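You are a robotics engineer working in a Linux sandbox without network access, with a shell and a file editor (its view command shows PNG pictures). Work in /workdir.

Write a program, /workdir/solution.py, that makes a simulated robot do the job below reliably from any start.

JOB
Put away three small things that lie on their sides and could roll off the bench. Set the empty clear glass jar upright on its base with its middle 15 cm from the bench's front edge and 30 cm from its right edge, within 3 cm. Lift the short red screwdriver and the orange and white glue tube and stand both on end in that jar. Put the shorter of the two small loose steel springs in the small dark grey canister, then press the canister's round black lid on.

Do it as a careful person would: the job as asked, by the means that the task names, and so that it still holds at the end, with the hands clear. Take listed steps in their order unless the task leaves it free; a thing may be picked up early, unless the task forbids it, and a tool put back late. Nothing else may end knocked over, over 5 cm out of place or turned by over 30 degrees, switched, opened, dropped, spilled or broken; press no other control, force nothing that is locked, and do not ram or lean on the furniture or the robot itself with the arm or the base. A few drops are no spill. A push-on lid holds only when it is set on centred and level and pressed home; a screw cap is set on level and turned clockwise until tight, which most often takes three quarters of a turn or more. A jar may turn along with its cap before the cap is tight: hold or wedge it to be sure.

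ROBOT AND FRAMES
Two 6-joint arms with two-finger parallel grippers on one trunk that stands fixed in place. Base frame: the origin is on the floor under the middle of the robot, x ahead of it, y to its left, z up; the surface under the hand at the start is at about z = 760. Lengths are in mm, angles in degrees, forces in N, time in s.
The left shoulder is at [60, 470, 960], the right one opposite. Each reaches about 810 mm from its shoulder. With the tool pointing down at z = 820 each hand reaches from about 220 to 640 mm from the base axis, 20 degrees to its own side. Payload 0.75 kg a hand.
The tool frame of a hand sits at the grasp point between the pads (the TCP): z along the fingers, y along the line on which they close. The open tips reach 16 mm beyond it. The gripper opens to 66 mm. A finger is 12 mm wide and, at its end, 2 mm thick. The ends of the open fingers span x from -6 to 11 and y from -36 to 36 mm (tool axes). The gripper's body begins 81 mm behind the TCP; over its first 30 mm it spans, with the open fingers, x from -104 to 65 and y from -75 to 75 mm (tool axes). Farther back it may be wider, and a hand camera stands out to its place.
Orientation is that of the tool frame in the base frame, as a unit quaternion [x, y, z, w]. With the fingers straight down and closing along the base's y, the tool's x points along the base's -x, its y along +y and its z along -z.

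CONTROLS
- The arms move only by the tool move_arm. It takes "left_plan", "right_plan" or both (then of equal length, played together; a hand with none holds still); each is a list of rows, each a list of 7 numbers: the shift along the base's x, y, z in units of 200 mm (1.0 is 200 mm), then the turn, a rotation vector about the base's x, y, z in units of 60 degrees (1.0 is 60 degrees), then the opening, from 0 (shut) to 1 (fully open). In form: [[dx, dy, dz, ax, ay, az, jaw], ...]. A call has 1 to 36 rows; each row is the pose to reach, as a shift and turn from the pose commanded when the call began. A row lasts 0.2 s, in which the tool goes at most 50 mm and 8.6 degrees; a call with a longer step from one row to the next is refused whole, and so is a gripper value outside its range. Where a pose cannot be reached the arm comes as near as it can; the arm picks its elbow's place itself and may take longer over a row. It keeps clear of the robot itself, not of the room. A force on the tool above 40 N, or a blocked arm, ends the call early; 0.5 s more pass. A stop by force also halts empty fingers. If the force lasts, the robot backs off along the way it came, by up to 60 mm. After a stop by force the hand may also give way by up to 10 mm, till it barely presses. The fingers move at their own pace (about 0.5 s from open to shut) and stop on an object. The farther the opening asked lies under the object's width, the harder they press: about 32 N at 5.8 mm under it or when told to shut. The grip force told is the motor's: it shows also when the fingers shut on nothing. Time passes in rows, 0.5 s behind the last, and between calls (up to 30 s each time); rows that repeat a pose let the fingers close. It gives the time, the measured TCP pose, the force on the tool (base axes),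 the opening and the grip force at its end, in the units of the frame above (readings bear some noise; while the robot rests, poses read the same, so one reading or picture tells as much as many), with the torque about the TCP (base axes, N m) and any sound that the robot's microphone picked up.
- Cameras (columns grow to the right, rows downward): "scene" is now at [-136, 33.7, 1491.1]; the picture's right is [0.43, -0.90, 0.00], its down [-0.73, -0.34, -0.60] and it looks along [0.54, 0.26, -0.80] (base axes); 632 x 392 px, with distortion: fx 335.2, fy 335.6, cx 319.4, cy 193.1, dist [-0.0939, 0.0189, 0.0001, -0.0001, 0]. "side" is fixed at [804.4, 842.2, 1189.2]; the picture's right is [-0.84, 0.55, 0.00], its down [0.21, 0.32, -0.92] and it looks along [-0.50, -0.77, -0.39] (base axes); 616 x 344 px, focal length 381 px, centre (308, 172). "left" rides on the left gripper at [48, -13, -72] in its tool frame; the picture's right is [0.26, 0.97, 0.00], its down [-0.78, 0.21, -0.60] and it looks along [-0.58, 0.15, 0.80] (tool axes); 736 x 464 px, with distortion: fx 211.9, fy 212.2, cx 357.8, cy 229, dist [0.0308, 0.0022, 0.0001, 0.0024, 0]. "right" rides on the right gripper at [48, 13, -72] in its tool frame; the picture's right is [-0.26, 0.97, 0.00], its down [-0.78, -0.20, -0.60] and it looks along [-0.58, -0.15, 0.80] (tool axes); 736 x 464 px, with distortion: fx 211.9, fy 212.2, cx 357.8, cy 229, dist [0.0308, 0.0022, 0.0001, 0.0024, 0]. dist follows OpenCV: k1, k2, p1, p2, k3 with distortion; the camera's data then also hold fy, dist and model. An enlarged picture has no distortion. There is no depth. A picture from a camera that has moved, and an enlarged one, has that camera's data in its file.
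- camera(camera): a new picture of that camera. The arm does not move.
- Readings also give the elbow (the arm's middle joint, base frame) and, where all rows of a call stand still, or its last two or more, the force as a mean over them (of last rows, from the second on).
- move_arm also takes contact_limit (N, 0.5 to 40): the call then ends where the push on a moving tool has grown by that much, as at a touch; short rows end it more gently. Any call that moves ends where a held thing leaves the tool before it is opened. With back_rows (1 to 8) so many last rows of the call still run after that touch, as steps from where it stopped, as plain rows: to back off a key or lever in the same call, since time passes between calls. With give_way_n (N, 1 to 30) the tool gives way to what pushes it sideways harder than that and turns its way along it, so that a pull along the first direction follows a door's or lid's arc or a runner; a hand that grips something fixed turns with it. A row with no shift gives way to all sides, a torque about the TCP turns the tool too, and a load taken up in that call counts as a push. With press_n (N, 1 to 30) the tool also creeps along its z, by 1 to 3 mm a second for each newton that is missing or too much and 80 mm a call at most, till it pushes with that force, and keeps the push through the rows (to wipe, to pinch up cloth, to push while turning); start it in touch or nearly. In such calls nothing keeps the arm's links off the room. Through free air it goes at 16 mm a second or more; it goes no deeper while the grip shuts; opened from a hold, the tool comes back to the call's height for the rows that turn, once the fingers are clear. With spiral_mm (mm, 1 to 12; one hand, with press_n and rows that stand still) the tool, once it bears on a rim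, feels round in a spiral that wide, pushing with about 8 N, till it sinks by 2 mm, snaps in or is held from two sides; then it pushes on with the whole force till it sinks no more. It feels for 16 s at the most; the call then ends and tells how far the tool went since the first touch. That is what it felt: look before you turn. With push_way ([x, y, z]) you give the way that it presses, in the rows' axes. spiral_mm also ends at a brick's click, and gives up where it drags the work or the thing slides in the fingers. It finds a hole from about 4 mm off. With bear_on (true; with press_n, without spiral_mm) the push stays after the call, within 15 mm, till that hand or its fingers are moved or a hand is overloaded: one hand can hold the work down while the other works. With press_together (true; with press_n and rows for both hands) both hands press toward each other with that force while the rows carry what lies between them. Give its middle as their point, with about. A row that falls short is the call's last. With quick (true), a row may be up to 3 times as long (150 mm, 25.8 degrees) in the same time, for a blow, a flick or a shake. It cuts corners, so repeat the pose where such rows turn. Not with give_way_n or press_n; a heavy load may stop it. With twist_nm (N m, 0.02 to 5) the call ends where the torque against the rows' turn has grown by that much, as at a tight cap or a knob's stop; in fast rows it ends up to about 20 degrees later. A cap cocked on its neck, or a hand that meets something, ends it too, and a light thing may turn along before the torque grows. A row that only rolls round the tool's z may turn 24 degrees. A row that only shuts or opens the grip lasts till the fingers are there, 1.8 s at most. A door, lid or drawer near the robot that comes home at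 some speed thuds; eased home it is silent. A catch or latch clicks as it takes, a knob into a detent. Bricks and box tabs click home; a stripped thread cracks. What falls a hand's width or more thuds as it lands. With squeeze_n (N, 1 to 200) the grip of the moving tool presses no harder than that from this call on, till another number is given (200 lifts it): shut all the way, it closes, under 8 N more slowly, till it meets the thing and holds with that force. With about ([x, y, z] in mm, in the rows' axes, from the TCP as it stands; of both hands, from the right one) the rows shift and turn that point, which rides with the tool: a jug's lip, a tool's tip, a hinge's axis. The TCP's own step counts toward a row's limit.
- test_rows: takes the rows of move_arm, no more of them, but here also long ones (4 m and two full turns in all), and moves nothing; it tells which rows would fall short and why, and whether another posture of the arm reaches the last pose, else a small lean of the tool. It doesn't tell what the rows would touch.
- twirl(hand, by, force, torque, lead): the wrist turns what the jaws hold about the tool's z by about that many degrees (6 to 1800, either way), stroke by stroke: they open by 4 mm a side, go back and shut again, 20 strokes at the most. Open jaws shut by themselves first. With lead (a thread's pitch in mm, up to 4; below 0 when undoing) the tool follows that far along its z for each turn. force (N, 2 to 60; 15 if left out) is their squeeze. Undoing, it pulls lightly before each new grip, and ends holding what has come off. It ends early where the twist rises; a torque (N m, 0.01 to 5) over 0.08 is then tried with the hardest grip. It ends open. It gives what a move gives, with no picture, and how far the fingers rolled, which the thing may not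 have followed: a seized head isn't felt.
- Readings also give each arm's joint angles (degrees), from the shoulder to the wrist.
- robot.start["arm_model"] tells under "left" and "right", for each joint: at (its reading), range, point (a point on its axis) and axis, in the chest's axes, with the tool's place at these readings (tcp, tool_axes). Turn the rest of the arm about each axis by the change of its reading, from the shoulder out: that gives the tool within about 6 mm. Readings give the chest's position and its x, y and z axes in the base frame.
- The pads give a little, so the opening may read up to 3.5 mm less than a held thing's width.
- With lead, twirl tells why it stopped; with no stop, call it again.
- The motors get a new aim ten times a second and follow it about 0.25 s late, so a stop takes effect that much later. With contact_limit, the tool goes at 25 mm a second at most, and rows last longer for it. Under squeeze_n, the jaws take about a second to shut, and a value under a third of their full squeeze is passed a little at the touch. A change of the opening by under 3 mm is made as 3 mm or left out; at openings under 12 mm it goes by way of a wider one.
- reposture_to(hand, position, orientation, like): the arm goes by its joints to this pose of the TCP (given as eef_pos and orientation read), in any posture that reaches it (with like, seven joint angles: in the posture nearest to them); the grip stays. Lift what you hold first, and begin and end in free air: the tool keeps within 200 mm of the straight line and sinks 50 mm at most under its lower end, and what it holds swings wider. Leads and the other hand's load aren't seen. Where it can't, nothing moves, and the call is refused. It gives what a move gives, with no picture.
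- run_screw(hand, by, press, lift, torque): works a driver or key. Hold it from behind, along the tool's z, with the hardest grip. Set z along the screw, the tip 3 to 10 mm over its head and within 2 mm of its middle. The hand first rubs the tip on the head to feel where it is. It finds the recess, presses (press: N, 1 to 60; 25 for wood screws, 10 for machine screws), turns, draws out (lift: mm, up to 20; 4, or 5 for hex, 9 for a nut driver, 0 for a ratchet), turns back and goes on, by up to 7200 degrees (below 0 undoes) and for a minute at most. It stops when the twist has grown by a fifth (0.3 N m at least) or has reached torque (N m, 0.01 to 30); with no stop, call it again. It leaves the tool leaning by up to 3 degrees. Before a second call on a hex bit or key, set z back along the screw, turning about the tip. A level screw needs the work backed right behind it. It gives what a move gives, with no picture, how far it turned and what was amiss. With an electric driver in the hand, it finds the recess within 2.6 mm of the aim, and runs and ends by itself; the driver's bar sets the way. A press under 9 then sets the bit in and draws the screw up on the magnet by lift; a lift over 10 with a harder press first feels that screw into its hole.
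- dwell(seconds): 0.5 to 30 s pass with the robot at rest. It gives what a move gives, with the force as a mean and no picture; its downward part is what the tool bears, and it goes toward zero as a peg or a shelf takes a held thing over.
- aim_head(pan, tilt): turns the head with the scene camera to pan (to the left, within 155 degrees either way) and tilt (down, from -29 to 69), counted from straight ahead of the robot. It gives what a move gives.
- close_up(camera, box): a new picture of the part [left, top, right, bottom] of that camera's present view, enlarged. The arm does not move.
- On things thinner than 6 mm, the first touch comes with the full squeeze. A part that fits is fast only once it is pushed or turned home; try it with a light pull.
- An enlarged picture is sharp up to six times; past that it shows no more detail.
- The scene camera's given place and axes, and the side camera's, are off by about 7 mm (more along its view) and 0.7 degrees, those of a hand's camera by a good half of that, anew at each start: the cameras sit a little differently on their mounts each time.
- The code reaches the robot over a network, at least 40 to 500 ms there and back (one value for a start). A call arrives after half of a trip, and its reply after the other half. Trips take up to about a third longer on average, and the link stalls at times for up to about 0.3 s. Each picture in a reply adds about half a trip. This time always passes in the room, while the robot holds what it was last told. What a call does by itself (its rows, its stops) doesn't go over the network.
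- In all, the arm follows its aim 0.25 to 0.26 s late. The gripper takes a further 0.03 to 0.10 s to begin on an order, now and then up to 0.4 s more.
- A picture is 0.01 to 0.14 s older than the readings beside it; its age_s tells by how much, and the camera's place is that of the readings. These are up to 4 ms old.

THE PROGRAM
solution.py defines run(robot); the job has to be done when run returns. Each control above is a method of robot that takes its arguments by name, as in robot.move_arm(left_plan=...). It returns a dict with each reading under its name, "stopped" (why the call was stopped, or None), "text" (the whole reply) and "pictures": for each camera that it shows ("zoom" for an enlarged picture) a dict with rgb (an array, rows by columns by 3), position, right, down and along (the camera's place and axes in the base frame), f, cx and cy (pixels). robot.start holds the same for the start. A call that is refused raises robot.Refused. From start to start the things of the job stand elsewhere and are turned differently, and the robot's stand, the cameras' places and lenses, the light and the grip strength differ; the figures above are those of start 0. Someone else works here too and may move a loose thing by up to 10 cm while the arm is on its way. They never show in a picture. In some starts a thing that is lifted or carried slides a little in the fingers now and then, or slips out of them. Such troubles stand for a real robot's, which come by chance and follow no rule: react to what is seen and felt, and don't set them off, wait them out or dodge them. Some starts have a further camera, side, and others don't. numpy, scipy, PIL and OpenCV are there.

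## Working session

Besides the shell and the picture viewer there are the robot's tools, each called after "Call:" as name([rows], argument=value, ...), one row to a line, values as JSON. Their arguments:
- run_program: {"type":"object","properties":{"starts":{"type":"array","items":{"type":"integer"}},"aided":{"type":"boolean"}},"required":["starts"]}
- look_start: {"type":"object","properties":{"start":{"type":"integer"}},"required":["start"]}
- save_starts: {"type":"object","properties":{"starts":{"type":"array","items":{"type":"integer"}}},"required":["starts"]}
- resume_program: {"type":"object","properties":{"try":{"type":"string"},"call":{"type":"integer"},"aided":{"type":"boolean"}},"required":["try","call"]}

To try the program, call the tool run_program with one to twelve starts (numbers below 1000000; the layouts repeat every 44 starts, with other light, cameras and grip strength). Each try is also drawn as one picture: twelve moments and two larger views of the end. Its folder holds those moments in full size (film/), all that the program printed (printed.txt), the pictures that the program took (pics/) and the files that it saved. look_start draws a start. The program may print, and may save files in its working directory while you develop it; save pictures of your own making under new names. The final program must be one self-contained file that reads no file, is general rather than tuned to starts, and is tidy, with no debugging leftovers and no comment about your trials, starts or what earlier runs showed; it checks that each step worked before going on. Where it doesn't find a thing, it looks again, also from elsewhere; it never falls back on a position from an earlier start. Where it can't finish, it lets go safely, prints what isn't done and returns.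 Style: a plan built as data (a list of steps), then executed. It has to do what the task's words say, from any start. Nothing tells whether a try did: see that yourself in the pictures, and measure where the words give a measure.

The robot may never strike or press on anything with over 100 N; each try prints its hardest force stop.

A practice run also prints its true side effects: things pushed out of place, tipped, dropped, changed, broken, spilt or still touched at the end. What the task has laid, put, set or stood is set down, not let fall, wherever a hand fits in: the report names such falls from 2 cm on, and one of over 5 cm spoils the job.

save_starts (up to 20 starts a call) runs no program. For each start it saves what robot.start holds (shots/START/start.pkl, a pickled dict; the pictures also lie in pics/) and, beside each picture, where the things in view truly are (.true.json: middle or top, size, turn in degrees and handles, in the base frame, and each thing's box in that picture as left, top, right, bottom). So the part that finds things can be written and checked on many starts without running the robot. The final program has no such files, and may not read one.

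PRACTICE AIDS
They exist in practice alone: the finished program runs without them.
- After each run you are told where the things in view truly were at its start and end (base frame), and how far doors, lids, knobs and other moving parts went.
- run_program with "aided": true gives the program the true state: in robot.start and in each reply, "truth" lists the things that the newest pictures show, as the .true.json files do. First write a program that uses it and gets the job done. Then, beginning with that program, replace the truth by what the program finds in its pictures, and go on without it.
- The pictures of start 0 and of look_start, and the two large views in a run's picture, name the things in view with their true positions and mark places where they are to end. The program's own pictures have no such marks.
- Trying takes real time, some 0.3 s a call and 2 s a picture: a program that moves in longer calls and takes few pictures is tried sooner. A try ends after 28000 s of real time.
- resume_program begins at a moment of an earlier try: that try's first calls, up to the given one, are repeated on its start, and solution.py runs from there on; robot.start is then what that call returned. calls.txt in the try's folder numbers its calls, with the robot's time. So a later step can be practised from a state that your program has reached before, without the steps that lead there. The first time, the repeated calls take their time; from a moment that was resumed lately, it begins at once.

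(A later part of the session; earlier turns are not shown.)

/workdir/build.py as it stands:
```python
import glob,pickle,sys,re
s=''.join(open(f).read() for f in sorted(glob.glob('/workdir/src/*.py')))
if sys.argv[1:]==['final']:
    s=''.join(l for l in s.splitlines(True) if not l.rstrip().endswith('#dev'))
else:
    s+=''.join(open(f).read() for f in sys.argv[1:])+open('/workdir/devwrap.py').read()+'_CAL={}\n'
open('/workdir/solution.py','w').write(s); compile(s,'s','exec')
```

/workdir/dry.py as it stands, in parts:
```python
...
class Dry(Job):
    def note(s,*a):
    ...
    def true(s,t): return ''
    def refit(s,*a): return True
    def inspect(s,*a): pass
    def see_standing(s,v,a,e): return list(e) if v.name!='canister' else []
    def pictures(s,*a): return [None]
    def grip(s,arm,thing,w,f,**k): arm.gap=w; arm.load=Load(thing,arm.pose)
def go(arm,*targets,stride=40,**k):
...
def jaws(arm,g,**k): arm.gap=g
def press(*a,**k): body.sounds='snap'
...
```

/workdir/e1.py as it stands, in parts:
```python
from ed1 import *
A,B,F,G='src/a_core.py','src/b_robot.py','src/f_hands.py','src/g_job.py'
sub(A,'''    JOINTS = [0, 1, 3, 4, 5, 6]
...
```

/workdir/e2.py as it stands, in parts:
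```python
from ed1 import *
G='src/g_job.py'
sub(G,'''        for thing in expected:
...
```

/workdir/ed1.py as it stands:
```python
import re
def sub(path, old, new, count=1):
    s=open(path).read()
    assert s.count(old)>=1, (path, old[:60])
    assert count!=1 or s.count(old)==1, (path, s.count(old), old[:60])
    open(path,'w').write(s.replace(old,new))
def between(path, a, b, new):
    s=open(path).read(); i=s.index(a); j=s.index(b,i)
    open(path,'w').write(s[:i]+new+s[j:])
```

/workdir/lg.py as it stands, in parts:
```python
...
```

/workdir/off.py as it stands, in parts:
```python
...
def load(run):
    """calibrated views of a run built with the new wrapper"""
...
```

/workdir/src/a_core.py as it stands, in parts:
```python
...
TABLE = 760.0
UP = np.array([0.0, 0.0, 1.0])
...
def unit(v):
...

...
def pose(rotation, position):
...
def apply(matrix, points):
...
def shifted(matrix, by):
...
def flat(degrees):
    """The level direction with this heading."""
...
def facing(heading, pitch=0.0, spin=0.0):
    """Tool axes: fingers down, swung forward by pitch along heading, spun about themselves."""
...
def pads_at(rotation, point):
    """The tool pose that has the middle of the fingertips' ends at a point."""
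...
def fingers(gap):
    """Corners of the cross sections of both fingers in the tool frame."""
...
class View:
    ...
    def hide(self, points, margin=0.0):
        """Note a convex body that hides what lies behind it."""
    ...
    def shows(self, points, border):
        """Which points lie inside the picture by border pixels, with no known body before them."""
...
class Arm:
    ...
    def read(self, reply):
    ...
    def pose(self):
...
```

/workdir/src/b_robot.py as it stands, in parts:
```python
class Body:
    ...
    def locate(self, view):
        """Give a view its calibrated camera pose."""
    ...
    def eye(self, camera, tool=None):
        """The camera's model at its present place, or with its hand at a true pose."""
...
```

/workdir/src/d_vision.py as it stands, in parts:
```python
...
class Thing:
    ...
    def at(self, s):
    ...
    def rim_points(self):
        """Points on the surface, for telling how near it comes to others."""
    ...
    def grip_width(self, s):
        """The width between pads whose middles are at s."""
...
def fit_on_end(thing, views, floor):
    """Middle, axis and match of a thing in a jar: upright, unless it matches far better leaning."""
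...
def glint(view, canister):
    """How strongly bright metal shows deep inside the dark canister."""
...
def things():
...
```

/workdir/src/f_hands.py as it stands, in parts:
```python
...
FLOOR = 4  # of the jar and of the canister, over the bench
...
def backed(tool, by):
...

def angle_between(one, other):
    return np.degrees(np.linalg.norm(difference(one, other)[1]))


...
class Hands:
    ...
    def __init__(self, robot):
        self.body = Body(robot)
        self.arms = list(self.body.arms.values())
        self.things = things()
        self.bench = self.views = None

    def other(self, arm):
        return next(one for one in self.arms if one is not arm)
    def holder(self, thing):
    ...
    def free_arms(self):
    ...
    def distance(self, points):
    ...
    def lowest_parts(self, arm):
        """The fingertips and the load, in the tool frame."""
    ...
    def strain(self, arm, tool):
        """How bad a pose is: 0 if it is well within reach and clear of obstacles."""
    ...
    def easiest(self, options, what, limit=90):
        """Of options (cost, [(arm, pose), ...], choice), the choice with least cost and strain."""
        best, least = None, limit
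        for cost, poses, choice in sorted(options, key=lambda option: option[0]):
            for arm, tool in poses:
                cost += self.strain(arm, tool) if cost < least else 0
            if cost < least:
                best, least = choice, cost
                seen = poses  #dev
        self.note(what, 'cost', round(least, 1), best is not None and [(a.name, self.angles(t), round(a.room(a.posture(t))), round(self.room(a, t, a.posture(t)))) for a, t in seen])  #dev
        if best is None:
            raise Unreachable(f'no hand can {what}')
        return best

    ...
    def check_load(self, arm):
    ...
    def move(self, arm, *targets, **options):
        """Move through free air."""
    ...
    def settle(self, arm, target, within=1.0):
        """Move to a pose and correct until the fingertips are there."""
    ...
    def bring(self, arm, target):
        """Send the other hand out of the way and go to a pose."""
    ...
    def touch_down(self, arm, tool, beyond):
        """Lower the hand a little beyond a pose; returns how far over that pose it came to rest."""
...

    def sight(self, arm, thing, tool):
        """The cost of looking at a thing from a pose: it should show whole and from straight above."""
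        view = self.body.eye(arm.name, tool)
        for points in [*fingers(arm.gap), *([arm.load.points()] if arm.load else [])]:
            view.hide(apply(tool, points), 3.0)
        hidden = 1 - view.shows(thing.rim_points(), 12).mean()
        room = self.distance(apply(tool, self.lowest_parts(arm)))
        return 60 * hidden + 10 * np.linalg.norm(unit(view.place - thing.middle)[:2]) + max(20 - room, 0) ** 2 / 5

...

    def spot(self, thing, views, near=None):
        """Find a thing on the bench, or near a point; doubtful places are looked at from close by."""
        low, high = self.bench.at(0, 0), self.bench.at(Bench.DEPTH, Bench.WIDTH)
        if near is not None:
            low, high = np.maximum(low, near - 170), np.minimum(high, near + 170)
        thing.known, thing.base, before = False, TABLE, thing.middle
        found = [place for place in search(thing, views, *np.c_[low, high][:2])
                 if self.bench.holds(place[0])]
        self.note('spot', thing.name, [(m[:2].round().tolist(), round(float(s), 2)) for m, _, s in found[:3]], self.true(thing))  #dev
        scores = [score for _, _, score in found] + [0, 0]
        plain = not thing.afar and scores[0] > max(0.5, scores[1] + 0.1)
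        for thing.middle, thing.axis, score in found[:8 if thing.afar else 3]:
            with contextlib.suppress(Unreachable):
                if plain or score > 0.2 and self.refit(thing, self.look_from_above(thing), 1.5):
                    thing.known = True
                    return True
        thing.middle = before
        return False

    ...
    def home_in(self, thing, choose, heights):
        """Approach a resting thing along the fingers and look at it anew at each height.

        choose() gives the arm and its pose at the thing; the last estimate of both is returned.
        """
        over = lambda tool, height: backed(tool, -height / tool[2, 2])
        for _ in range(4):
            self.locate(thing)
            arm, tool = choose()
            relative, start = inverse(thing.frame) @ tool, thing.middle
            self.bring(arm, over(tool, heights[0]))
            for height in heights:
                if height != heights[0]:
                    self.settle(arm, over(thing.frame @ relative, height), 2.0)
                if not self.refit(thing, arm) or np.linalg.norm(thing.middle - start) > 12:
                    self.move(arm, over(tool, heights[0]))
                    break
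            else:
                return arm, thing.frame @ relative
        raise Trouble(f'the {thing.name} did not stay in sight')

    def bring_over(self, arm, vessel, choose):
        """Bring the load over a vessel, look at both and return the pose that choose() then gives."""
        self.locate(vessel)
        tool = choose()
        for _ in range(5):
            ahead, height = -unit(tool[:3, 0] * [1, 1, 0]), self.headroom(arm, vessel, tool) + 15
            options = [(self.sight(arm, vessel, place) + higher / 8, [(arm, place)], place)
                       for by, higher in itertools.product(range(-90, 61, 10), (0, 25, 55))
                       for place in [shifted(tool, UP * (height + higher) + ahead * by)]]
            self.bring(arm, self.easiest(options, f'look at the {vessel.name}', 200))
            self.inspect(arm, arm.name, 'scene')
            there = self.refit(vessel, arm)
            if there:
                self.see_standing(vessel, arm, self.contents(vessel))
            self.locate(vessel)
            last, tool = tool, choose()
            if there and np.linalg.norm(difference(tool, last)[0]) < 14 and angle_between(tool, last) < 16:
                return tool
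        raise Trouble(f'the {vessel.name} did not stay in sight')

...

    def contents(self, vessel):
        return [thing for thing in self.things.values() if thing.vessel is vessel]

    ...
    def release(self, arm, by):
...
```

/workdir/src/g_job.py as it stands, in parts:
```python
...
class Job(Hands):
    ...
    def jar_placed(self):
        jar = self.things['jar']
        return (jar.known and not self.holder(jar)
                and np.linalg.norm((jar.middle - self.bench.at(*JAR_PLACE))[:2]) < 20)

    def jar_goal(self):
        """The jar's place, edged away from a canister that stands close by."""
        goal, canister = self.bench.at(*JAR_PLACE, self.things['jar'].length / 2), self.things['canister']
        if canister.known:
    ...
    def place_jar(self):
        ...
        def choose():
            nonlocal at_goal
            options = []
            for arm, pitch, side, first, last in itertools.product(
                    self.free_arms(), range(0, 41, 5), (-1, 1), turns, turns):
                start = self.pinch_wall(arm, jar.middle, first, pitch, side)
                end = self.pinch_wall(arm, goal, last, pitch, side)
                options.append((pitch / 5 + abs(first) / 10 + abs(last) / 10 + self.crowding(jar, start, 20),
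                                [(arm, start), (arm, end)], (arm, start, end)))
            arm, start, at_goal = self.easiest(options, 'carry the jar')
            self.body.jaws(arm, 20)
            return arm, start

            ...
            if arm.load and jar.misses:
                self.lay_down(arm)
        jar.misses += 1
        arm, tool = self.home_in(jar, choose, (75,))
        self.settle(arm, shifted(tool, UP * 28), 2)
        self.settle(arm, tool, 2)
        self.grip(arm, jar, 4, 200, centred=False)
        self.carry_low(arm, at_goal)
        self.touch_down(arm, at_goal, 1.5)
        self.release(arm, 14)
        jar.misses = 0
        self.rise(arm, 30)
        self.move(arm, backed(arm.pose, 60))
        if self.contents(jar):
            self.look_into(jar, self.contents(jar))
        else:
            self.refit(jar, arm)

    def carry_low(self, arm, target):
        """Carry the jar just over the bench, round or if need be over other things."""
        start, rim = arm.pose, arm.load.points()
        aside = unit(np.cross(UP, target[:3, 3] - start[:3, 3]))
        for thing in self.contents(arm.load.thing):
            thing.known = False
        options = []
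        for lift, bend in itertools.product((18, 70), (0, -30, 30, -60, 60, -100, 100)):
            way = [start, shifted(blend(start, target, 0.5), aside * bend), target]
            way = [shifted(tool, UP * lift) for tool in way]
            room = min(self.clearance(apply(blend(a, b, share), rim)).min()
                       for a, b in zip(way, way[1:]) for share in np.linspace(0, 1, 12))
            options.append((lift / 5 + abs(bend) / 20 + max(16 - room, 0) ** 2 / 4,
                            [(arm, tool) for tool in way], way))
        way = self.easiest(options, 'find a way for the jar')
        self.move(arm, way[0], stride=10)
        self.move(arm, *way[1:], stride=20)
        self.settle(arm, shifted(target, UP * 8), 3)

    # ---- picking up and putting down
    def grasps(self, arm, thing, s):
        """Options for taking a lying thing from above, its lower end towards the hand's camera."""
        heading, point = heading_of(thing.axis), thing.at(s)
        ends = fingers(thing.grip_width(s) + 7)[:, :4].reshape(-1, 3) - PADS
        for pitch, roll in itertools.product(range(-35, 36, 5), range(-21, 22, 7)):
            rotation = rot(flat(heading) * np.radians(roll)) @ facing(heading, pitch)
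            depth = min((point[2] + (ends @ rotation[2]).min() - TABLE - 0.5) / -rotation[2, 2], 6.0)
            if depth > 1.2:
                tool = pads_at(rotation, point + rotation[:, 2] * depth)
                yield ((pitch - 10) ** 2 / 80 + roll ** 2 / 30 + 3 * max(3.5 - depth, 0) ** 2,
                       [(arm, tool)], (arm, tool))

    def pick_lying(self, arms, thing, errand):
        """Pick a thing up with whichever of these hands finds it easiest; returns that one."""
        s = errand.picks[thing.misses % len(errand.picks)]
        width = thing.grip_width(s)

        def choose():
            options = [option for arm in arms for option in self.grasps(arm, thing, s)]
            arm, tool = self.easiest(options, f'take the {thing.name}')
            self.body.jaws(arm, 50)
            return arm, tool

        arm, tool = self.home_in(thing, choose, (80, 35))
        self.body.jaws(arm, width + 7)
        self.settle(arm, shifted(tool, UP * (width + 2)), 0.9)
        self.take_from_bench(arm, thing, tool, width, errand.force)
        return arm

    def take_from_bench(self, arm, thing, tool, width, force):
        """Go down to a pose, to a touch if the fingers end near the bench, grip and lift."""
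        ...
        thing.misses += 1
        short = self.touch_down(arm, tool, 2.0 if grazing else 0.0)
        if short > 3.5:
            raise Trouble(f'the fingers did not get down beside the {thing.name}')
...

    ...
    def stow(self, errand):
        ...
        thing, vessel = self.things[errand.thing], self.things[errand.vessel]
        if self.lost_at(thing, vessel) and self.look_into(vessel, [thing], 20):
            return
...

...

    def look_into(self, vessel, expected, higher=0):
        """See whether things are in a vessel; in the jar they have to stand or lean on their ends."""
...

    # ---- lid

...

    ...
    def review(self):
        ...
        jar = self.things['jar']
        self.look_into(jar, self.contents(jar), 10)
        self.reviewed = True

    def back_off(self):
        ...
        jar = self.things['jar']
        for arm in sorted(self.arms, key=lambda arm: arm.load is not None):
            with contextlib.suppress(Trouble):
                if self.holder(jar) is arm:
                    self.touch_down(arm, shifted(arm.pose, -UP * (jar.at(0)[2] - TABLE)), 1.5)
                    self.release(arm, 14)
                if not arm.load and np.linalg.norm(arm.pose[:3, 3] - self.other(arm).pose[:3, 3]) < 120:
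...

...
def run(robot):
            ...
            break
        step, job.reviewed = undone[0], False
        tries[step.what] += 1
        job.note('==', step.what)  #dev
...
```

```bash
cd /workdir && awk '$1>=150 && $1<=175' runs/022_start110/notes.txt | cut -c1-200; python3 lg.py 022_start110 left 155 163 'glue tube'; grep -h " down " runs/022_*/notes.txt | wc -l; for d in runs/022_*; do grep -B1 " grip " $d/notes.txt | grep -A1 " down " | grep -v '^--' | paste - - | sed -E 's/^[0-9]+ down (\[[^]]*\]) (\[[^]]*\]) *\t[0-9]+ grip (.*) gap ([0-9.]+) of ([0-9.]+).*/\3 \1 \4\/\5/' | tr '\n' ';' | sed 's/  */ /g'; echo; done
```

```text
151 on end screwdriver 0.41 vs truth [-0.8, -1.2, 0.0] tilt 0/180
151 == stand the glue tube in the jar
151 take the glue tube cost 40 False
151 take the glue tube cost 7.8 [('left', 'h-66 p10 r14', 33, 18)]
151 reach into the glass jar cost 24.8 [('left', 'h-90 p12 r0', 40, 27)]
151 take the glue tube cost 40 False
151 take the glue tube cost 7.8 [('left', 'h-66 p10 r14', 33, 18)]
154 refit glue tube 0.55 by [ 0.8 -2.1  0. ] vs truth [-2.7, 1.9, 0.5] tilt 90/90
155   settle 1 1.5
156 refit glue tube 0.48 by [-0.2 -0.4  0. ] vs truth [-2.9, 1.4, 0.5] tilt 90/90
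159   settle 2 0.8
160 down [ 3.2 -0.3  7.3] [ 1.2  0.1 14.5] 
160 TROUBLE the fingers did not get down beside the glue tube
161 == stand the glue tube in the jar
161 take the glue tube cost 40 False
161 take the glue tube cost 8.2 [('left', 'h-68 p10 r14', 33, 17)]
161 reach into the glass jar cost 24.8 [('left', 'h-90 p12 r0', 40, 27)]
161 take the glue tube cost 40 False
161 take the glue tube cost 7.6 [('left', 'h-68 p5 r14', 32, 18)]
164 refit glue tube 0.55 by [3.6 1.5 0. ] vs truth [-3.3, 1.9, 0.5] tilt 90/90
165   settle 1 1.5
166 refit glue tube 0.5 by [-0.3 -0.2  0. ] vs truth [-3.5, 1.8, 0.5] tilt 90/90
168   settle 1 0.3
169 down [0.4 1.5 2. ] [ 1.3  1.1 13.3] 
170 grip glue tube gap 13.7 of 15.0 18.3 force [-6.7  2.   8.7]
171 set the glue tube down cost 31.7 [('left', 'h36 p5 r0', 29, 15), ('right', 'h36 p10 r0', 21, 18)]
174   settle 2 1.0
175 down [-0.7  0.1 -0.9] [ 1.  -3.2  5.7] 
155 close_up {'camera': 'left'} |glue tub [584, 439, 767] 90
156 move_arm {'left_plan': 2} t362.0 [569.0, 442.9, 814.3] F[-12.2, 0.7, 3.3] gap 21.4 0.0 |glue tub [584, 439, 767] 90
157 move_arm {'left_plan': 3} t363.3 [578.5, 440.6, 796.3] F[-14.3, 0.8, 4.3] gap 21.4 0.1 |glue tub [584, 439, 767] 90
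158 move_arm {'left_plan': 2} t364.4 [578.4, 440.6, 796.1] F[-1.5, 0.5, 3.5] gap 21.4 0.0 |glue tub [584, 439, 767] 90
159 move_arm {'left_plan': 5} t366.2 [581.4, 440.3, 786.0] F[1.2, 0.1, 14.5] gap 21.4 0.0 |glue tub [588, 440, 767] 90
160 move_arm {'left_plan': 15} t370.0 [584.0, 442.0, 938.3] F[1.7, -0.7, -7.9] gap 21.4 0.2 |glue tub [588, 440, 767] 90
161 move_arm {'left_plan': 2} t374.8 [584.2, 442.5, 940.6] F[-0.1, -0.5, -7.0] gap 49.5 0.0 |glue tub [588, 440, 767] 90
162 move_arm {'left_plan': 5} t376.5 [556.6, 443.3, 857.8] F[-1.5, 1.9, 4.0] gap 49.5 0.1 |glue tub [588, 440, 767] 90
140
screwdriver [ 1.4 -1.5 1.3] 18.5/19.6;glue tube [-0.8 0.3 0.6] 13.0/15.0;glue tube [ 0.5 -1.2 -0.2] 13.0/15.0;short spring [-0.8 0.5 0.3] 7.0/8.6;canister lid [ 0.2 -0.7 -0.2] 34.6/35.4;
screwdriver [ 0.4 -0.3 1.6] 17.7/19.6;glue tube [-0. -0.3 2.5] 13.6/15.0;glue tube [ 0.2 -1.5 2.1] 12.9/15.0;short spring [0.1 0.1 2.8] 6.8/8.6;canister lid [1. 1.5 2.1] 34.7/35.4;
screwdriver [-0.7 -0.1 -0.2] 21.5/19.6;glue tube [0.2 0. 1.4] 13.5/15.0;glue tube [-0.2 0.7 0.3] 12.9/15.0;short spring [ 1.3 -0.2 0.2] 6.8/8.6;canister lid [-1.8 -1.1 -0.4] 34.6/35.4;
screwdriver [-0.7 0.6 1.1] 20.3/19.6;glue tube [-0.4 0.6 -1.1] 13.0/15.0;glue tube [-1. -1.1 -0.5] 13.0/15.0;short spring [-1.7 0.7 -3.1] 7.2/8.6;canister lid [-0.9 -0.6 -0.7] 34.5/35.4;
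screwdriver [-1.2 -0. -0.5] 20.5/19.6;screwdriver [-0. 1.2 0.1] 20.0/19.6;glue tube [0.2 0. 0.8] 13.5/15.0;glue tube [-0.4 -1.4 0.1] 13.0/15.0;short spring [ 2.3 -0.1 1.4] 7.0/8.6;canister lid [-0.9 -0.7 -0.1] 34.3/35.4;
screwdriver [ 1.4 -0.3 1.9] 18.5/19.6;glue tube [-0.8 0.1 -2.6] 13.0/15.0;glue tube [-0.6 -0.1 -1.5] 13.0/15.0;short spring [-1.1 0.3 -2.2] 7.0/8.6;canister lid [ 0.2 1.1 -1.2] 34.6/35.4;
screwdriver [-0.8 0.5 -0. ] 19.6/19.6;glue tube [-0.6 0.2 0.3] 13.6/15.0;glue tube [0.8 1.7 1.1] 13.0/15.0;short spring [-0.4 0.5 0.1] 6.8/8.6;canister lid [ 0.3 -0.4 0.3] 34.8/35.4;
screwdriver [-4. 0.7 -1.9] 21.8/19.6;glue tube [-0.8 0.1 -1.5] 12.9/15.0;glue tube [-0.2 1.7 -0.3] 12.9/15.0;short spring [ 0.7 0.1 -1.6] 7.0/8.6;canister lid [-0. -0.8 -1.4] 34.7/35.4;

screwdriver [ 2.1 -0.8 2.8] 18.7/19.6;glue tube [-1.2 0.5 -1.8] 13.3/15.0;glue tube [ 0.2 -0.3 0.1] 12.9/15.0;short spring [-1.3 1.1 -2.1] 7.1/8.6;canister lid [-0.4 -0.5 0.1] 34.7/35.4;
screwdriver [ 0.9 0.2 -0.2] 17.8/19.6;glue tube [0.4 1.5 2. ] 13.7/15.0;glue tube [ 0.9 -0.1 1.9] 13.1/15.0;short spring [ 1.3 -0.4 1.2] 6.8/8.6;canister lid [-1.8 -1.9 1. ] 34.6/35.4;
screwdriver [ 3.4 -0. 2.9] 17.1/19.6;screwdriver [0.2 0.9 1.6] 19.1/19.6;glue tube [-0.5 -0.6 0.7] 13.7/15.0;glue tube [0.5 0.3 0.8] 13.0/15.0;short spring [1.6 0.2 0.2] 6.9/8.6;canister lid [-0.5 1.6 0.5] 34.2/35.4;
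```

```bash
cd /workdir && cat > e3.py <<'EOF'
from ed1 import *
A,B,F,G='src/a_core.py','src/b_robot.py','src/f_hands.py','src/g_job.py'
# approach helper
sub(F,'''def angle_between(''','''def approach(tool, height):
    """The pose that lies higher by so much, back along the fingers."""
    return backed(tool, -height / tool[2, 2])


def angle_between(''')
sub(F,'''        over = lambda tool, height: backed(tool, -height / tool[2, 2])
''','')
s=open(F).read().replace('over(tool, heights[0])','approach(tool, heights[0])').replace('over(thing.frame','approach(thing.frame'); open(F,'w').write(s)
sub(G,"[(arm, start), (arm, end)], (arm, start, end)))","[(arm, start), (arm, end), (arm, approach(start, 75))], (arm, start, end)))")
# variety at later tries
sub(F,'''        self.bench = self.views = None
''','''        self.bench = self.views = None
        self.failures, self.dice = 0, np.random.default_rng(0)
''')
sub(F,'''        """Of options (cost, [(arm, pose), ...], choice), the choice with least cost and strain."""
        best, least = None, limit
''','''        """Of options (cost, [(arm, pose), ...], choice), the choice with least cost and strain.

        After repeated failures the costs are jumbled a little, so that another way gets its turn.
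        """
        jumble = 8 * max(self.failures - 1, 0)
        options = [(cost + jumble * self.dice.random(), *rest) for cost, *rest in options]
        best, least = None, limit
''')
sub(G,'''        step, job.reviewed = undone[0], False
''','''        step = undone[0]
        job.reviewed, job.failures = False, tries[step.what]
''')
# looking from a side
between(F,'    def sight(','    def spot(','''    def sight(self, arm, thing, tool, side=UP):
        """The cost of looking at a thing from a pose: it should show whole, and from that side."""
        view = self.body.eye(arm.name, tool)
        for points in [*fingers(arm.gap), *([arm.load.points()] if arm.load else [])]:
            view.hide(apply(tool, points), 3.0)
        hidden = 1 - view.shows(thing.rim_points(), 12).mean()
        aslant = np.linalg.norm(unit(view.place - thing.middle) - side)
        room = self.distance(apply(tool, self.lowest_parts(arm)))
        return 60 * hidden + (10 if arm.load else 20) * aslant + max(20 - room, 0) ** 2 / 5

    def look_from_above(self, thing, height=130, side=UP):
        """Bring a free hand's camera over the place where a thing is thought to be."""
        options = []
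        for arm, pitch, turn, ahead, higher in itertools.product(
                self.free_arms(), (-15, 0, 20, 40), (0, -45, 45), (80, 40, 0, -50), (0, 50)):
            heading = self.heading(arm, thing.middle) + turn
            tool = pads_at(facing(heading, pitch),
                           np.r_[thing.middle[:2], TABLE + height + higher] + ahead * flat(heading))
            away = np.linalg.norm(tool[:3, 3] - arm.pose[:3, 3])
            options.append((self.sight(arm, thing, tool, side) + abs(turn) / 30 + higher / 20 + away / 200,
                            [(arm, tool)], (arm, tool)))
        arm, tool = self.easiest(options, f'look at the {thing.name}')
        self.bring(arm, tool)
        return arm

''')
between(F,'    def see_standing(','    def contents(','''    def see_inside(self, vessel, arm, thing):
        """Whether a thing shows in the canister, or on its end in the jar; its place is updated."""
        if vessel is self.things['canister']:
            middle, axis = vessel.at(FLOOR + thing.length / 2), UP
            score = glint(self.pictures(vessel, [arm.name])[0], vessel)
            self.note('glint', round(score, 2))  #dev
            there = score > 0.55
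        else:
            views = self.pictures(vessel, [arm.name, 'scene'], 65)
            middle, axis, score = fit_on_end(thing, views, vessel.at(FLOOR))
            self.note('on end', thing.name, round(score, 2), 'vs truth', self.off(thing, middle, axis), views, thing, middle, axis)  #dev
            there = score > 0.2 and np.linalg.norm((middle - vessel.middle)[:2]) < vessel.radius
        if there:
            thing.middle, thing.axis, thing.known, thing.vessel = middle, axis, True, vessel
        return there

''')
sub(F,'''            if there:
                self.see_standing(vessel, arm, self.contents(vessel))
''','''            if there and vessel is self.things['jar']:
                for thing in self.contents(vessel):
                    self.see_inside(vessel, arm, thing)
''')
between(G,'    def look_into(','    # ---- lid','''    def look_into(self, vessel, expected):
        """Whether all of these things are in a vessel; what doesn't show is sought from other sides."""
        for arm in self.free_arms():
            self.body.jaws(arm, 50)
        missing, side = expected, UP
        for _ in range(3):
            self.locate(vessel)
            arm = self.look_from_above(vessel, 2 * vessel.length, side)
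            if self.refit(vessel, arm):
                missing = [thing for thing in missing if not self.see_inside(vessel, arm, thing)]
                if not missing:
                    return True
                side = unit(UP + 0.3 * unit((vessel.middle - self.body.eye(arm.name).place) * [1, 1, 0]))
        for thing in missing:
            thing.known, thing.vessel = False, None
        return False

''')
sub(G,"self.look_into(vessel, [thing], 20)","self.look_into(vessel, [thing])")
sub(G,"self.look_into(jar, self.contents(jar), 10)","self.look_into(jar, self.contents(jar))")
# jar
sub(G,'''        self.touch_down(arm, at_goal, 1.5)
        self.release(arm, 14)
        jar.misses = 0
''','''        self.set_jar_down(arm)
        jar.misses = 0
''')
sub(G,'''        self.move(arm, *way[1:], stride=20)
        self.settle(arm, shifted(target, UP * 8), 3)
''','''        self.move(arm, *way[1:], shifted(target, UP * 18), stride=20)

    def set_jar_down(self, arm):
        """Feel the way down, for the jar may have slid in the fingers, and let go."""
        self.body.press(arm, 2)
        self.note('jar down', self.true(self.things['jar']), arm.force, arm.gap)  #dev
        self.check_load(arm)
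        self.release(arm, 14)
''')
sub(G,'''        jar = self.things['jar']
        for arm in sorted(self.arms, key=lambda arm: arm.load is not None):
            with contextlib.suppress(Trouble):
                if self.holder(jar) is arm:
                    self.touch_down(arm, shifted(arm.pose, -UP * (jar.at(0)[2] - TABLE)), 1.5)
                    self.release(arm, 14)
''','''        for arm in sorted(self.arms, key=lambda arm: arm.load is not None):
            with contextlib.suppress(Trouble):
                if self.holder(self.things['jar']) is arm:
                    self.set_jar_down(arm)
''')
sub(G,"if short > 3.5:","if short > 5:")
sub(G,"fingers(thing.grip_width(s) + 7)","fingers(thing.grip_width(s) + 9)")
sub(G,"self.body.jaws(arm, width + 7)","self.body.jaws(arm, width + 9)")
between('dry.py',"    def see_standing","    def pictures",'''    def see_inside(s,v,a,t):
        t.known,t.vessel=True,v
        if v.name=='canister': t.middle=v.at(18)
        return True
''')
EOF
python3 e3.py && export OMP_NUM_THREADS=1 && (python3 dry.py 2 20 > v/d0.txt 2>&1 & python3 dry.py 7 16 > v/d36.txt 2>&1; wait; grep -v "take the" v/d0.txt v/d36.txt -h)
```

```text
20 37 s: touch the bench cost 1.1 [('left', 'h-47 p0 r0', 29, 19)]
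touch the bench cost 8.2 [('right', 'h55 p15 r0', 29, 34)]
carry the jar cost 22.9 [('right', 'h45 p40 r0', 36, 30), ('right', 'h58 p40 r0', 20, 37), ('right', 'h45 p40 r0', 53, 30)]
find a way for the jar cost 14.6 [('right', 'h45 p40 r-0', 38, 32), ('right', 'h51 p40 r-0', 31, 69), ('right', 'h58 p40 r0', 22, 53)]
jar down  [4.4 3.5 0.9] 4
== set the jar at its place True 3s
reach into the glass jar cost 16.8 [('right', 'h58 p45 r0', 26, 44)]
pass the screwdriver on cost 1.0 [('left', 'h-90 p75 r0', 33, 31), ('right', 'h90 p75 r0', 43, 39)]
reach into the glass jar cost 5.3 [('right', 'h58 p44 r0', 26, 45)]
look at the glass jar cost 30.4 [('right', 'h58 p44 r0', 46, 134)]
reach into the glass jar cost 3.8 [('right', 'h58 p44 r0', 26, 45)]
look at the glass jar cost 8.0 [('left', 'h-47 p0 r0', 35, 111)]
== stand the screwdriver in the jar True 5s
reach into the glass jar cost 21.2 [('left', 'h-60 p12 r0', 37, 27)]
set the glue tube down cost 28.1 [('left', 'h28 p11 r-20', 25, 19), ('right', 'h28 p10 r0', 28, 27)]
pass the glue tube on cost 1.0 [('right', 'h90 p58 r0', 44, 41), ('left', 'h-90 p58 r0', 49, 58)]
reach into the glass jar cost 3.0 [('left', 'h-60 p12 r0', 37, 27)]
look at the glass jar cost 2.2 [('left', 'h-60 p12 r0', 43, 128)]
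reach into the glass jar cost 1.2 [('left', 'h-60 p12 r0', 37, 27)]
look at the glass jar cost 5.9 [('left', 'h-47 p0 r0', 35, 81)]
== stand the glue tube in the jar True 14s
reach into the canister cost 20.0 [('left', 'h-63 p12 r0', 37, 60)]
set the short spring down cost 38.1 [('left', 'h28 p11 r-20', 25, 18), ('right', 'h28 p10 r0', 28, 27)]
pass the short spring on cost 0.8 [('right', 'h90 p56 r0', 43, 27), ('left', 'h-90 p56 r0', 47, 75)]
reach into the canister cost 1.7 [('left', 'h-63 p12 r0', 37, 60)]
look at the canister cost 1.9 [('left', 'h-63 p12 r0', 35, 96)]
reach into the canister cost 0.0 [('left', 'h-63 p12 r0', 37, 60)]
look at the canister cost 4.9 [('left', 'h-18 p0 r0', 28, 91)]
== put the short spring in the canister True 13s
bring the lid to the canister cost 3.6 [('right', 'h49 p10 r0', 36, 38), ('right', 'h65 p10 r0', 30, 61)]
reach the canister cost 0.4 [('right', 'h50 p10 r0', 30, 63)]
look at the canister cost 5.7 [('right', 'h50 p10 r0', 26, 74)]
reach the canister cost 0.3 [('right', 'h50 p10 r0', 30, 63)]
  push 8 snap None [-0.  0. -3.] [4.4 3.5 0.9] 35.4  vessel 
look at the canister lid cost 7.0 [('left', 'h-18 p0 r0', 29, 101)]
== press the lid on the canister True 1s
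look at the glass jar cost 6.3 [('left', 'h-92 p0 r0', 28, 83)]
== look over the result True 0s
16 26 s: touch the bench cost 0.0 [('left', 'h-51 p0 r0', 34, 32)]
touch the bench cost 46.0 [('right', 'h67 p15 r0', 14, 17)]
carry the jar cost 5.1 [('left', 'h-52 p25 r0', 31, 36), ('left', 'h-46 p25 r0', 46, 35), ('left', 'h-52 p25 r0', 44, 106)]
find a way for the jar cost 3.6 [('left', 'h-52 p25 r-0', 33, 70), ('left', 'h-49 p25 r-0', 44, 75), ('left', 'h-46 p25 r0', 46, 43)]
jar down  [18.6 -9.9 -0.5] 4
== set the jar at its place True 1s
reach into the glass jar cost 20.0 [('left', 'h-46 p12 r0', 54, 64)]
set the screwdriver down cost 33.9 [('left', 'h23 p5 r-20', 21, 22), ('right', 'h23 p10 r0', 22, 37)]
pass the screwdriver on cost 1.0 [('right', 'h90 p64 r0', 41, 36), ('left', 'h-90 p64 r0', 41, 71)]
reach into the glass jar cost 2.2 [('left', 'h-46 p12 r0', 54, 64)]
look at the glass jar cost 7.2 [('left', 'h-46 p12 r0', 56, 147)]
reach into the glass jar cost 0.0 [('left', 'h-46 p12 r0', 54, 64)]
look at the glass jar cost 4.1 [('left', 'h-46 p0 r0', 43, 161)]
== stand the screwdriver in the jar True 8s
reach into the glass jar cost 21.2 [('left', 'h-60 p12 r0', 48, 25)]
set the glue tube down cost 32.7 [('left', 'h56 p5 r-20', 24, 22), ('right', 'h56 p10 r0', 22, 32)]
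pass the glue tube on cost 1.0 [('right', 'h90 p61 r0', 42, 38), ('left', 'h-90 p61 r0', 42, 53)]
reach into the glass jar cost 3.1 [('left', 'h-60 p12 r0', 48, 25)]
look at the glass jar cost 3.7 [('left', 'h-60 p12 r0', 58, 128)]
reach into the glass jar cost 1.2 [('left', 'h-60 p12 r0', 48, 25)]
look at the glass jar cost 4.0 [('left', 'h-46 p0 r0', 43, 134)]
== stand the glue tube in the jar True 12s
reach into the canister cost 0.8 [('right', 'h64 p12 r0', 29, 60)]
pass the short spring on cost 0.8 [('left', 'h-90 p56 r0', 52, 61), ('right', 'h90 p56 r0', 43, 36)]
reach into the canister cost 1.6 [('right', 'h64 p17 r0', 32, 59)]
look at the canister cost 3.0 [('right', 'h64 p17 r0', 30, 98)]
reach into the canister cost 0.0 [('right', 'h64 p17 r0', 32, 59)]
look at the canister cost 8.1 [('left', 'h-16 p0 r0', 27, 91)]
== put the short spring in the canister True 2s
bring the lid to the canister cost 5.2 [('right', 'h58 p15 r0', 36, 38), ('right', 'h64 p15 r0', 31, 60)]
reach the canister cost 0.5 [('right', 'h64 p15 r0', 31, 61)]
look at the canister cost 5.5 [('right', 'h64 p15 r0', 27, 78)]
reach the canister cost 0.1 [('right', 'h64 p15 r0', 31, 61)]
  push 8 snap None [ 0.  0. -3.] [ 3.9  2.  -0.2] 35.4  vessel 
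look at the canister lid cost 7.7 [('left', 'h-16 p0 r0', 28, 91)]
== press the lid on the canister True 2s
look at the glass jar cost 4.5 [('left', 'h-46 p0 r0', 43, 134)]
== look over the result True 0s
```

```bash
cd /workdir && python3 build.py
```

```text
(no output)
```

Call:
run_program(starts=[112,113,114,115,116,117,118,119,120,121,122,123], aided=true)

```text
start 112: the program ran to its end; ended at 702 s after 382 calls; force stops 0; side effects: none; picture: runs/023_start112/film.png
truly, at the start (base frame, mm): glass jar middle [490.0, -50.0, 792.0], turned -90.0 degrees; workbench end top [350.0, 0.0, 760.0], turned -90.0 degrees; short screwdriver middle [632.0, 403.0, 770.0], turned -99.0 degrees; glue tube middle [635.0, 439.0, 767.0], turned 23.0 degrees; short spring middle [636.0, 304.0, 764.0], turned -69.0 degrees; canister middle [350.0, 121.0, 784.0], turned -13.0 degrees; soldering iron middle [459.0, 295.0, 837.0], turned 28.0 degrees; insulating tape middle [443.0, 408.0, 786.0], turned -90.0 degrees; slip-joint pliers middle [455.0, 272.0, 768.0], turned -155.0 degrees; insulating tape middle [452.0, 395.0, 768.0], turned -90.0 degrees; slip-joint pliers handle middle [445.0, 246.0, 768.0], turned to 0.0 degrees (shut 0.0, open 28.0); tape scrap middle [497.0, 382.0, 766.0], turned -90.0 degrees; iron stand middle [544.0, 355.0, 807.0], turned -165.0 degrees; handle rest middle [339.0, 230.0, 808.0], turned -152.0 degrees; long-nose pliers handle middle [499.0, 448.0, 766.0], turned to -0.0 degrees (shut 0.0, open 28.0); long-nose pliers middle [518.0, 464.0, 766.0], turned -173.0 degrees
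truly, at the end (base frame, mm): glass jar middle [420.0, 105.0, 792.0], turned -71.0 degrees; workbench end top [350.0, 0.0, 760.0], turned -90.0 degrees; short screwdriver middle [411.0, 115.0, 811.0], turned 109.0 degrees; glue tube middle [425.0, 97.0, 795.0], turned 143.0 degrees; short spring middle [348.0, 120.0, 777.0], turned 152.0 degrees; canister middle [348.0, 122.0, 784.0], turned -15.0 degrees; insulating tape middle [443.0, 408.0, 786.0], turned -90.0 degrees; guitar string middle [401.0, 609.0, 767.0]; soldering iron middle [460.0, 295.0, 837.0], turned 28.0 degrees; insulating tape middle [452.0, 395.0, 768.0], turned -90.0 degrees; guitar string middle [402.0, 677.0, 777.0]; long-nose pliers middle [518.0, 464.0, 766.0], turned -173.0 degrees; long-nose pliers handle middle [499.0, 448.0, 766.0], turned to -0.0 degrees (shut 0.0, open 28.0); large screwdriver middle [591.0, 548.0, 773.0], turned -65.0 degrees; sixth tuner key middle [559.0, 550.0, 795.0], turned to -0.0 degrees (shut 0.0, open 360.0); guitar neck middle [479.0, 660.0, 781.0], turned -33.0 degrees
truly, parts that move: slip-joint pliers handle turns from 0 (shut) to 28 (open) degrees: 0 at the start, 0 to 0 on the way, 0 at the end; long-nose pliers handle turns from 0 (shut) to 28 (open) degrees: -0 at the start, -0 to -0 on the way, -0 at the end; sixth tuner key turns from 0 (shut) to 360 (open) degrees: -0 at the start, -0 to -0 on the way, -0 at the end; fifth tuner key turns from 0 (shut) to 360 (open) degrees: -0 at the start, -0 to -0 on the way, -0 at the end; third tuner key turns from 0 (shut) to 360 (open) degrees: -0 at the start, -0 to -0 on the way, -0 at the end; second tuner key turns from 0 (shut) to 360 (open) degrees: -0 at the start, -0 to -0 on the way, -0 at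 the end; fourth tuner key turns from 0 (shut) to 360 (open) degrees: -0 at the start, -0 to -0 on the way, -0 at the end; first tuner key turns from 0 (shut) to 360 (open) degrees: -0 at the start, -0 to -0 on the way, -0 at the end
real s 1197

start 113: the program ran to its end; ended at 663 s after 326 calls; force stops 0; side effects: none; picture: runs/023_start113/film.png
truly, at the start (base frame, mm): glass jar middle [410.0, -83.0, 792.0], turned -59.0 degrees; workbench end top [300.0, 0.0, 760.0], turned -90.0 degrees; short screwdriver middle [582.0, 403.0, 770.0], turned -99.0 degrees; glue tube middle [585.0, 439.0, 767.0], turned 23.0 degrees; short spring middle [586.0, 305.0, 764.0], turned -69.0 degrees; canister middle [327.0, -5.0, 784.0], turned 117.0 degrees; soldering iron middle [409.0, 295.0, 837.0], turned 28.0 degrees; canister lid middle [320.0, -110.0, 763.0], turned -90.0 degrees; handle rest middle [289.0, 230.0, 808.0], turned -152.0 degrees; lid middle [542.0, -59.0, 824.0], turned -155.0 degrees; slip-joint pliers handle middle [395.0, 246.0, 768.0], turned to 0.0 degrees (shut 0.0, open 28.0); slip-joint pliers middle [405.0, 272.0, 768.0], turned -155.0 degrees; flux jar middle [542.0, -59.0, 794.0], turned -155.0 degrees; cloth tape middle [479.0, 146.0, 784.0], turned -90.0 degrees; insulating tape middle [393.0, 408.0, 786.0], turned -90.0 degrees; insulating tape middle [402.0, 395.0, 768.0], turned -90.0 degrees
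truly, at the end (base frame, mm): glass jar middle [361.0, 106.0, 792.0], turned -42.0 degrees; workbench end top [300.0, 0.0, 760.0], turned -90.0 degrees; short screwdriver middle [353.0, 117.0, 811.0], turned -138.0 degrees; glue tube middle [366.0, 99.0, 795.0], turned 143.0 degrees; short spring middle [327.0, -5.0, 777.0], turned -144.0 degrees; canister middle [326.0, -9.0, 784.0], turned 118.0 degrees; insulating tape middle [393.0, 408.0, 786.0], turned -90.0 degrees; soldering iron middle [409.0, 295.0, 837.0], turned 28.0 degrees; guitar string middle [351.0, 609.0, 767.0]; insulating tape middle [402.0, 395.0, 768.0], turned -90.0 degrees; long-nose pliers middle [467.0, 464.0, 766.0], turned -173.0 degrees; long-nose pliers handle middle [449.0, 448.0, 766.0], turned to -0.0 degrees (shut 0.0, open 28.0); large screwdriver middle [541.0, 548.0, 773.0], turned -65.0 degrees; sixth tuner key middle [509.0, 551.0, 795.0], turned to -0.0 degrees (shut 0.0, open 360.0); guitar string middle [352.0, 677.0, 777.0]; tape scrap middle [447.0, 382.0, 766.0], turned -90.0 degrees
truly, parts that move: slip-joint pliers handle turns from 0 (shut) to 28 (open) degrees: 0 at the start, 0 to 0 on the way, 0 at the end; long-nose pliers handle turns from 0 (shut) to 28 (open) degrees: -0 at the start, -0 to -0 on the way, -0 at the end; sixth tuner key turns from 0 (shut) to 360 (open) degrees: -0 at the start, -0 to -0 on the way, -0 at the end; fifth tuner key turns from 0 (shut) to 360 (open) degrees: -0 at the start, -0 to -0 on the way, -0 at the end; fourth tuner key turns from 0 (shut) to 360 (open) degrees: -0 at the start, -0 to -0 on the way, -0 at the end; third tuner key turns from 0 (shut) to 360 (open) degrees: -0 at the start, -0 to -0 on the way, -0 at the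 end; second tuner key turns from 0 (shut) to 360 (open) degrees: -0 at the start, -0 to -0 on the way, -0 at the end; first tuner key turns from 0 (shut) to 360 (open) degrees: -0 at the start, -0 to -0 on the way, -0 at the end
real s 1116

start 114: the program ran to its end; ended at 578 s after 317 calls; force stops 0; side effects: none; picture: runs/023_start114/film.png
truly, at the start (base frame, mm): glass jar middle [453.0, -60.0, 792.0], turned -148.0 degrees; workbench end top [300.0, 0.0, 760.0], turned -90.0 degrees; short screwdriver middle [582.0, 403.0, 770.0], turned -99.0 degrees; glue tube middle [585.0, 439.0, 767.0], turned 23.0 degrees; short spring middle [586.0, 305.0, 764.0], turned -69.0 degrees; canister middle [278.0, 7.0, 784.0], turned -105.0 degrees; soldering iron middle [409.0, 295.0, 837.0], turned 28.0 degrees; canister lid middle [320.0, -110.0, 763.0], turned -90.0 degrees; lid middle [542.0, -59.0, 824.0], turned -155.0 degrees; insulating tape middle [393.0, 408.0, 786.0], turned -90.0 degrees; iron stand middle [494.0, 355.0, 807.0], turned -165.0 degrees; insulating tape middle [402.0, 395.0, 768.0], turned -90.0 degrees; tape scrap middle [447.0, 382.0, 766.0], turned -90.0 degrees; flux jar middle [542.0, -59.0, 794.0], turned -155.0 degrees; long-nose pliers handle middle [449.0, 448.0, 766.0], turned to -0.0 degrees (shut 0.0, open 28.0); slip-joint pliers middle [405.0, 272.0, 768.0], turned -155.0 degrees
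truly, at the end (base frame, mm): glass jar middle [359.0, 103.0, 792.0], turned -107.0 degrees; workbench end top [300.0, 0.0, 760.0], turned -90.0 degrees; short screwdriver middle [351.0, 116.0, 811.0], turned -141.0 degrees; glue tube middle [367.0, 94.0, 795.0], turned 154.0 degrees; short spring middle [279.0, 6.0, 777.0], turned -146.0 degrees; canister middle [276.0, 4.0, 784.0], turned -112.0 degrees; insulating tape middle [393.0, 408.0, 786.0], turned -90.0 degrees; soldering iron middle [410.0, 295.0, 837.0], turned 28.0 degrees; insulating tape middle [402.0, 395.0, 768.0], turned -90.0 degrees; long-nose pliers middle [467.0, 464.0, 766.0], turned -173.0 degrees; long-nose pliers handle middle [449.0, 448.0, 766.0], turned to -0.0 degrees (shut 0.0, open 28.0); large screwdriver middle [541.0, 549.0, 773.0], turned -65.0 degrees; guitar string middle [352.0, 677.0, 777.0]; tape scrap middle [447.0, 382.0, 766.0], turned -90.0 degrees; fifth tuner key middle [536.0, 537.0, 795.0], turned to -0.0 degrees (shut 0.0, open 360.0); guitar neck middle [429.0, 660.0, 781.0], turned -33.0 degrees
truly, parts that move: long-nose pliers handle turns from 0 (shut) to 28 (open) degrees: -0 at the start, -0 to -0 on the way, -0 at the end; slip-joint pliers handle turns from 0 (shut) to 28 (open) degrees: 0 at the start, 0 to 0 on the way, 0 at the end; sixth tuner key turns from 0 (shut) to 360 (open) degrees: -0 at the start, -0 to -0 on the way, -0 at the end; fifth tuner key turns from 0 (shut) to 360 (open) degrees: -0 at the start, -0 to -0 on the way, -0 at the end; fourth tuner key turns from 0 (shut) to 360 (open) degrees: -0 at the start, -0 to -0 on the way, -0 at the end; third tuner key turns from 0 (shut) to 360 (open) degrees: -0 at the start, -0 to -0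 on the way, -0 at the end; second tuner key turns from 0 (shut) to 360 (open) degrees: -0 at the start, -0 to -0 on the way, -0 at the end; first tuner key turns from 0 (shut) to 360 (open) degrees: -0 at the start, -0 to -0 on the way, -0 at the end
real s 1111

start 115: the program ran to its end; ended at 641 s after 348 calls; force stops 0; side effects: none; picture: runs/023_start115/film.png
truly, at the start (base frame, mm): glass jar middle [429.0, -75.0, 792.0], turned 38.0 degrees; workbench end top [300.0, 0.0, 760.0], turned -90.0 degrees; short screwdriver middle [582.0, 403.0, 770.0], turned -99.0 degrees; glue tube middle [585.0, 439.0, 767.0], turned 23.0 degrees; short spring middle [586.0, 304.0, 764.0], turned -69.0 degrees; canister middle [243.0, 42.0, 784.0], turned 140.0 degrees; canister lid middle [320.0, -110.0, 763.0], turned -90.0 degrees; soldering iron middle [409.0, 295.0, 837.0], turned 28.0 degrees; lid middle [542.0, -59.0, 824.0], turned -155.0 degrees; handle rest middle [289.0, 230.0, 808.0], turned -152.0 degrees; flux jar middle [542.0, -59.0, 794.0], turned -155.0 degrees; cloth tape middle [479.0, 146.0, 784.0], turned -90.0 degrees; drilling block middle [566.0, 31.0, 802.0], turned -152.0 degrees; slip-joint pliers middle [405.0, 272.0, 768.0], turned -155.0 degrees; slip-joint pliers handle middle [395.0, 246.0, 768.0], turned to 0.0 degrees (shut 0.0, open 28.0); insulating tape middle [393.0, 408.0, 786.0], turned -90.0 degrees
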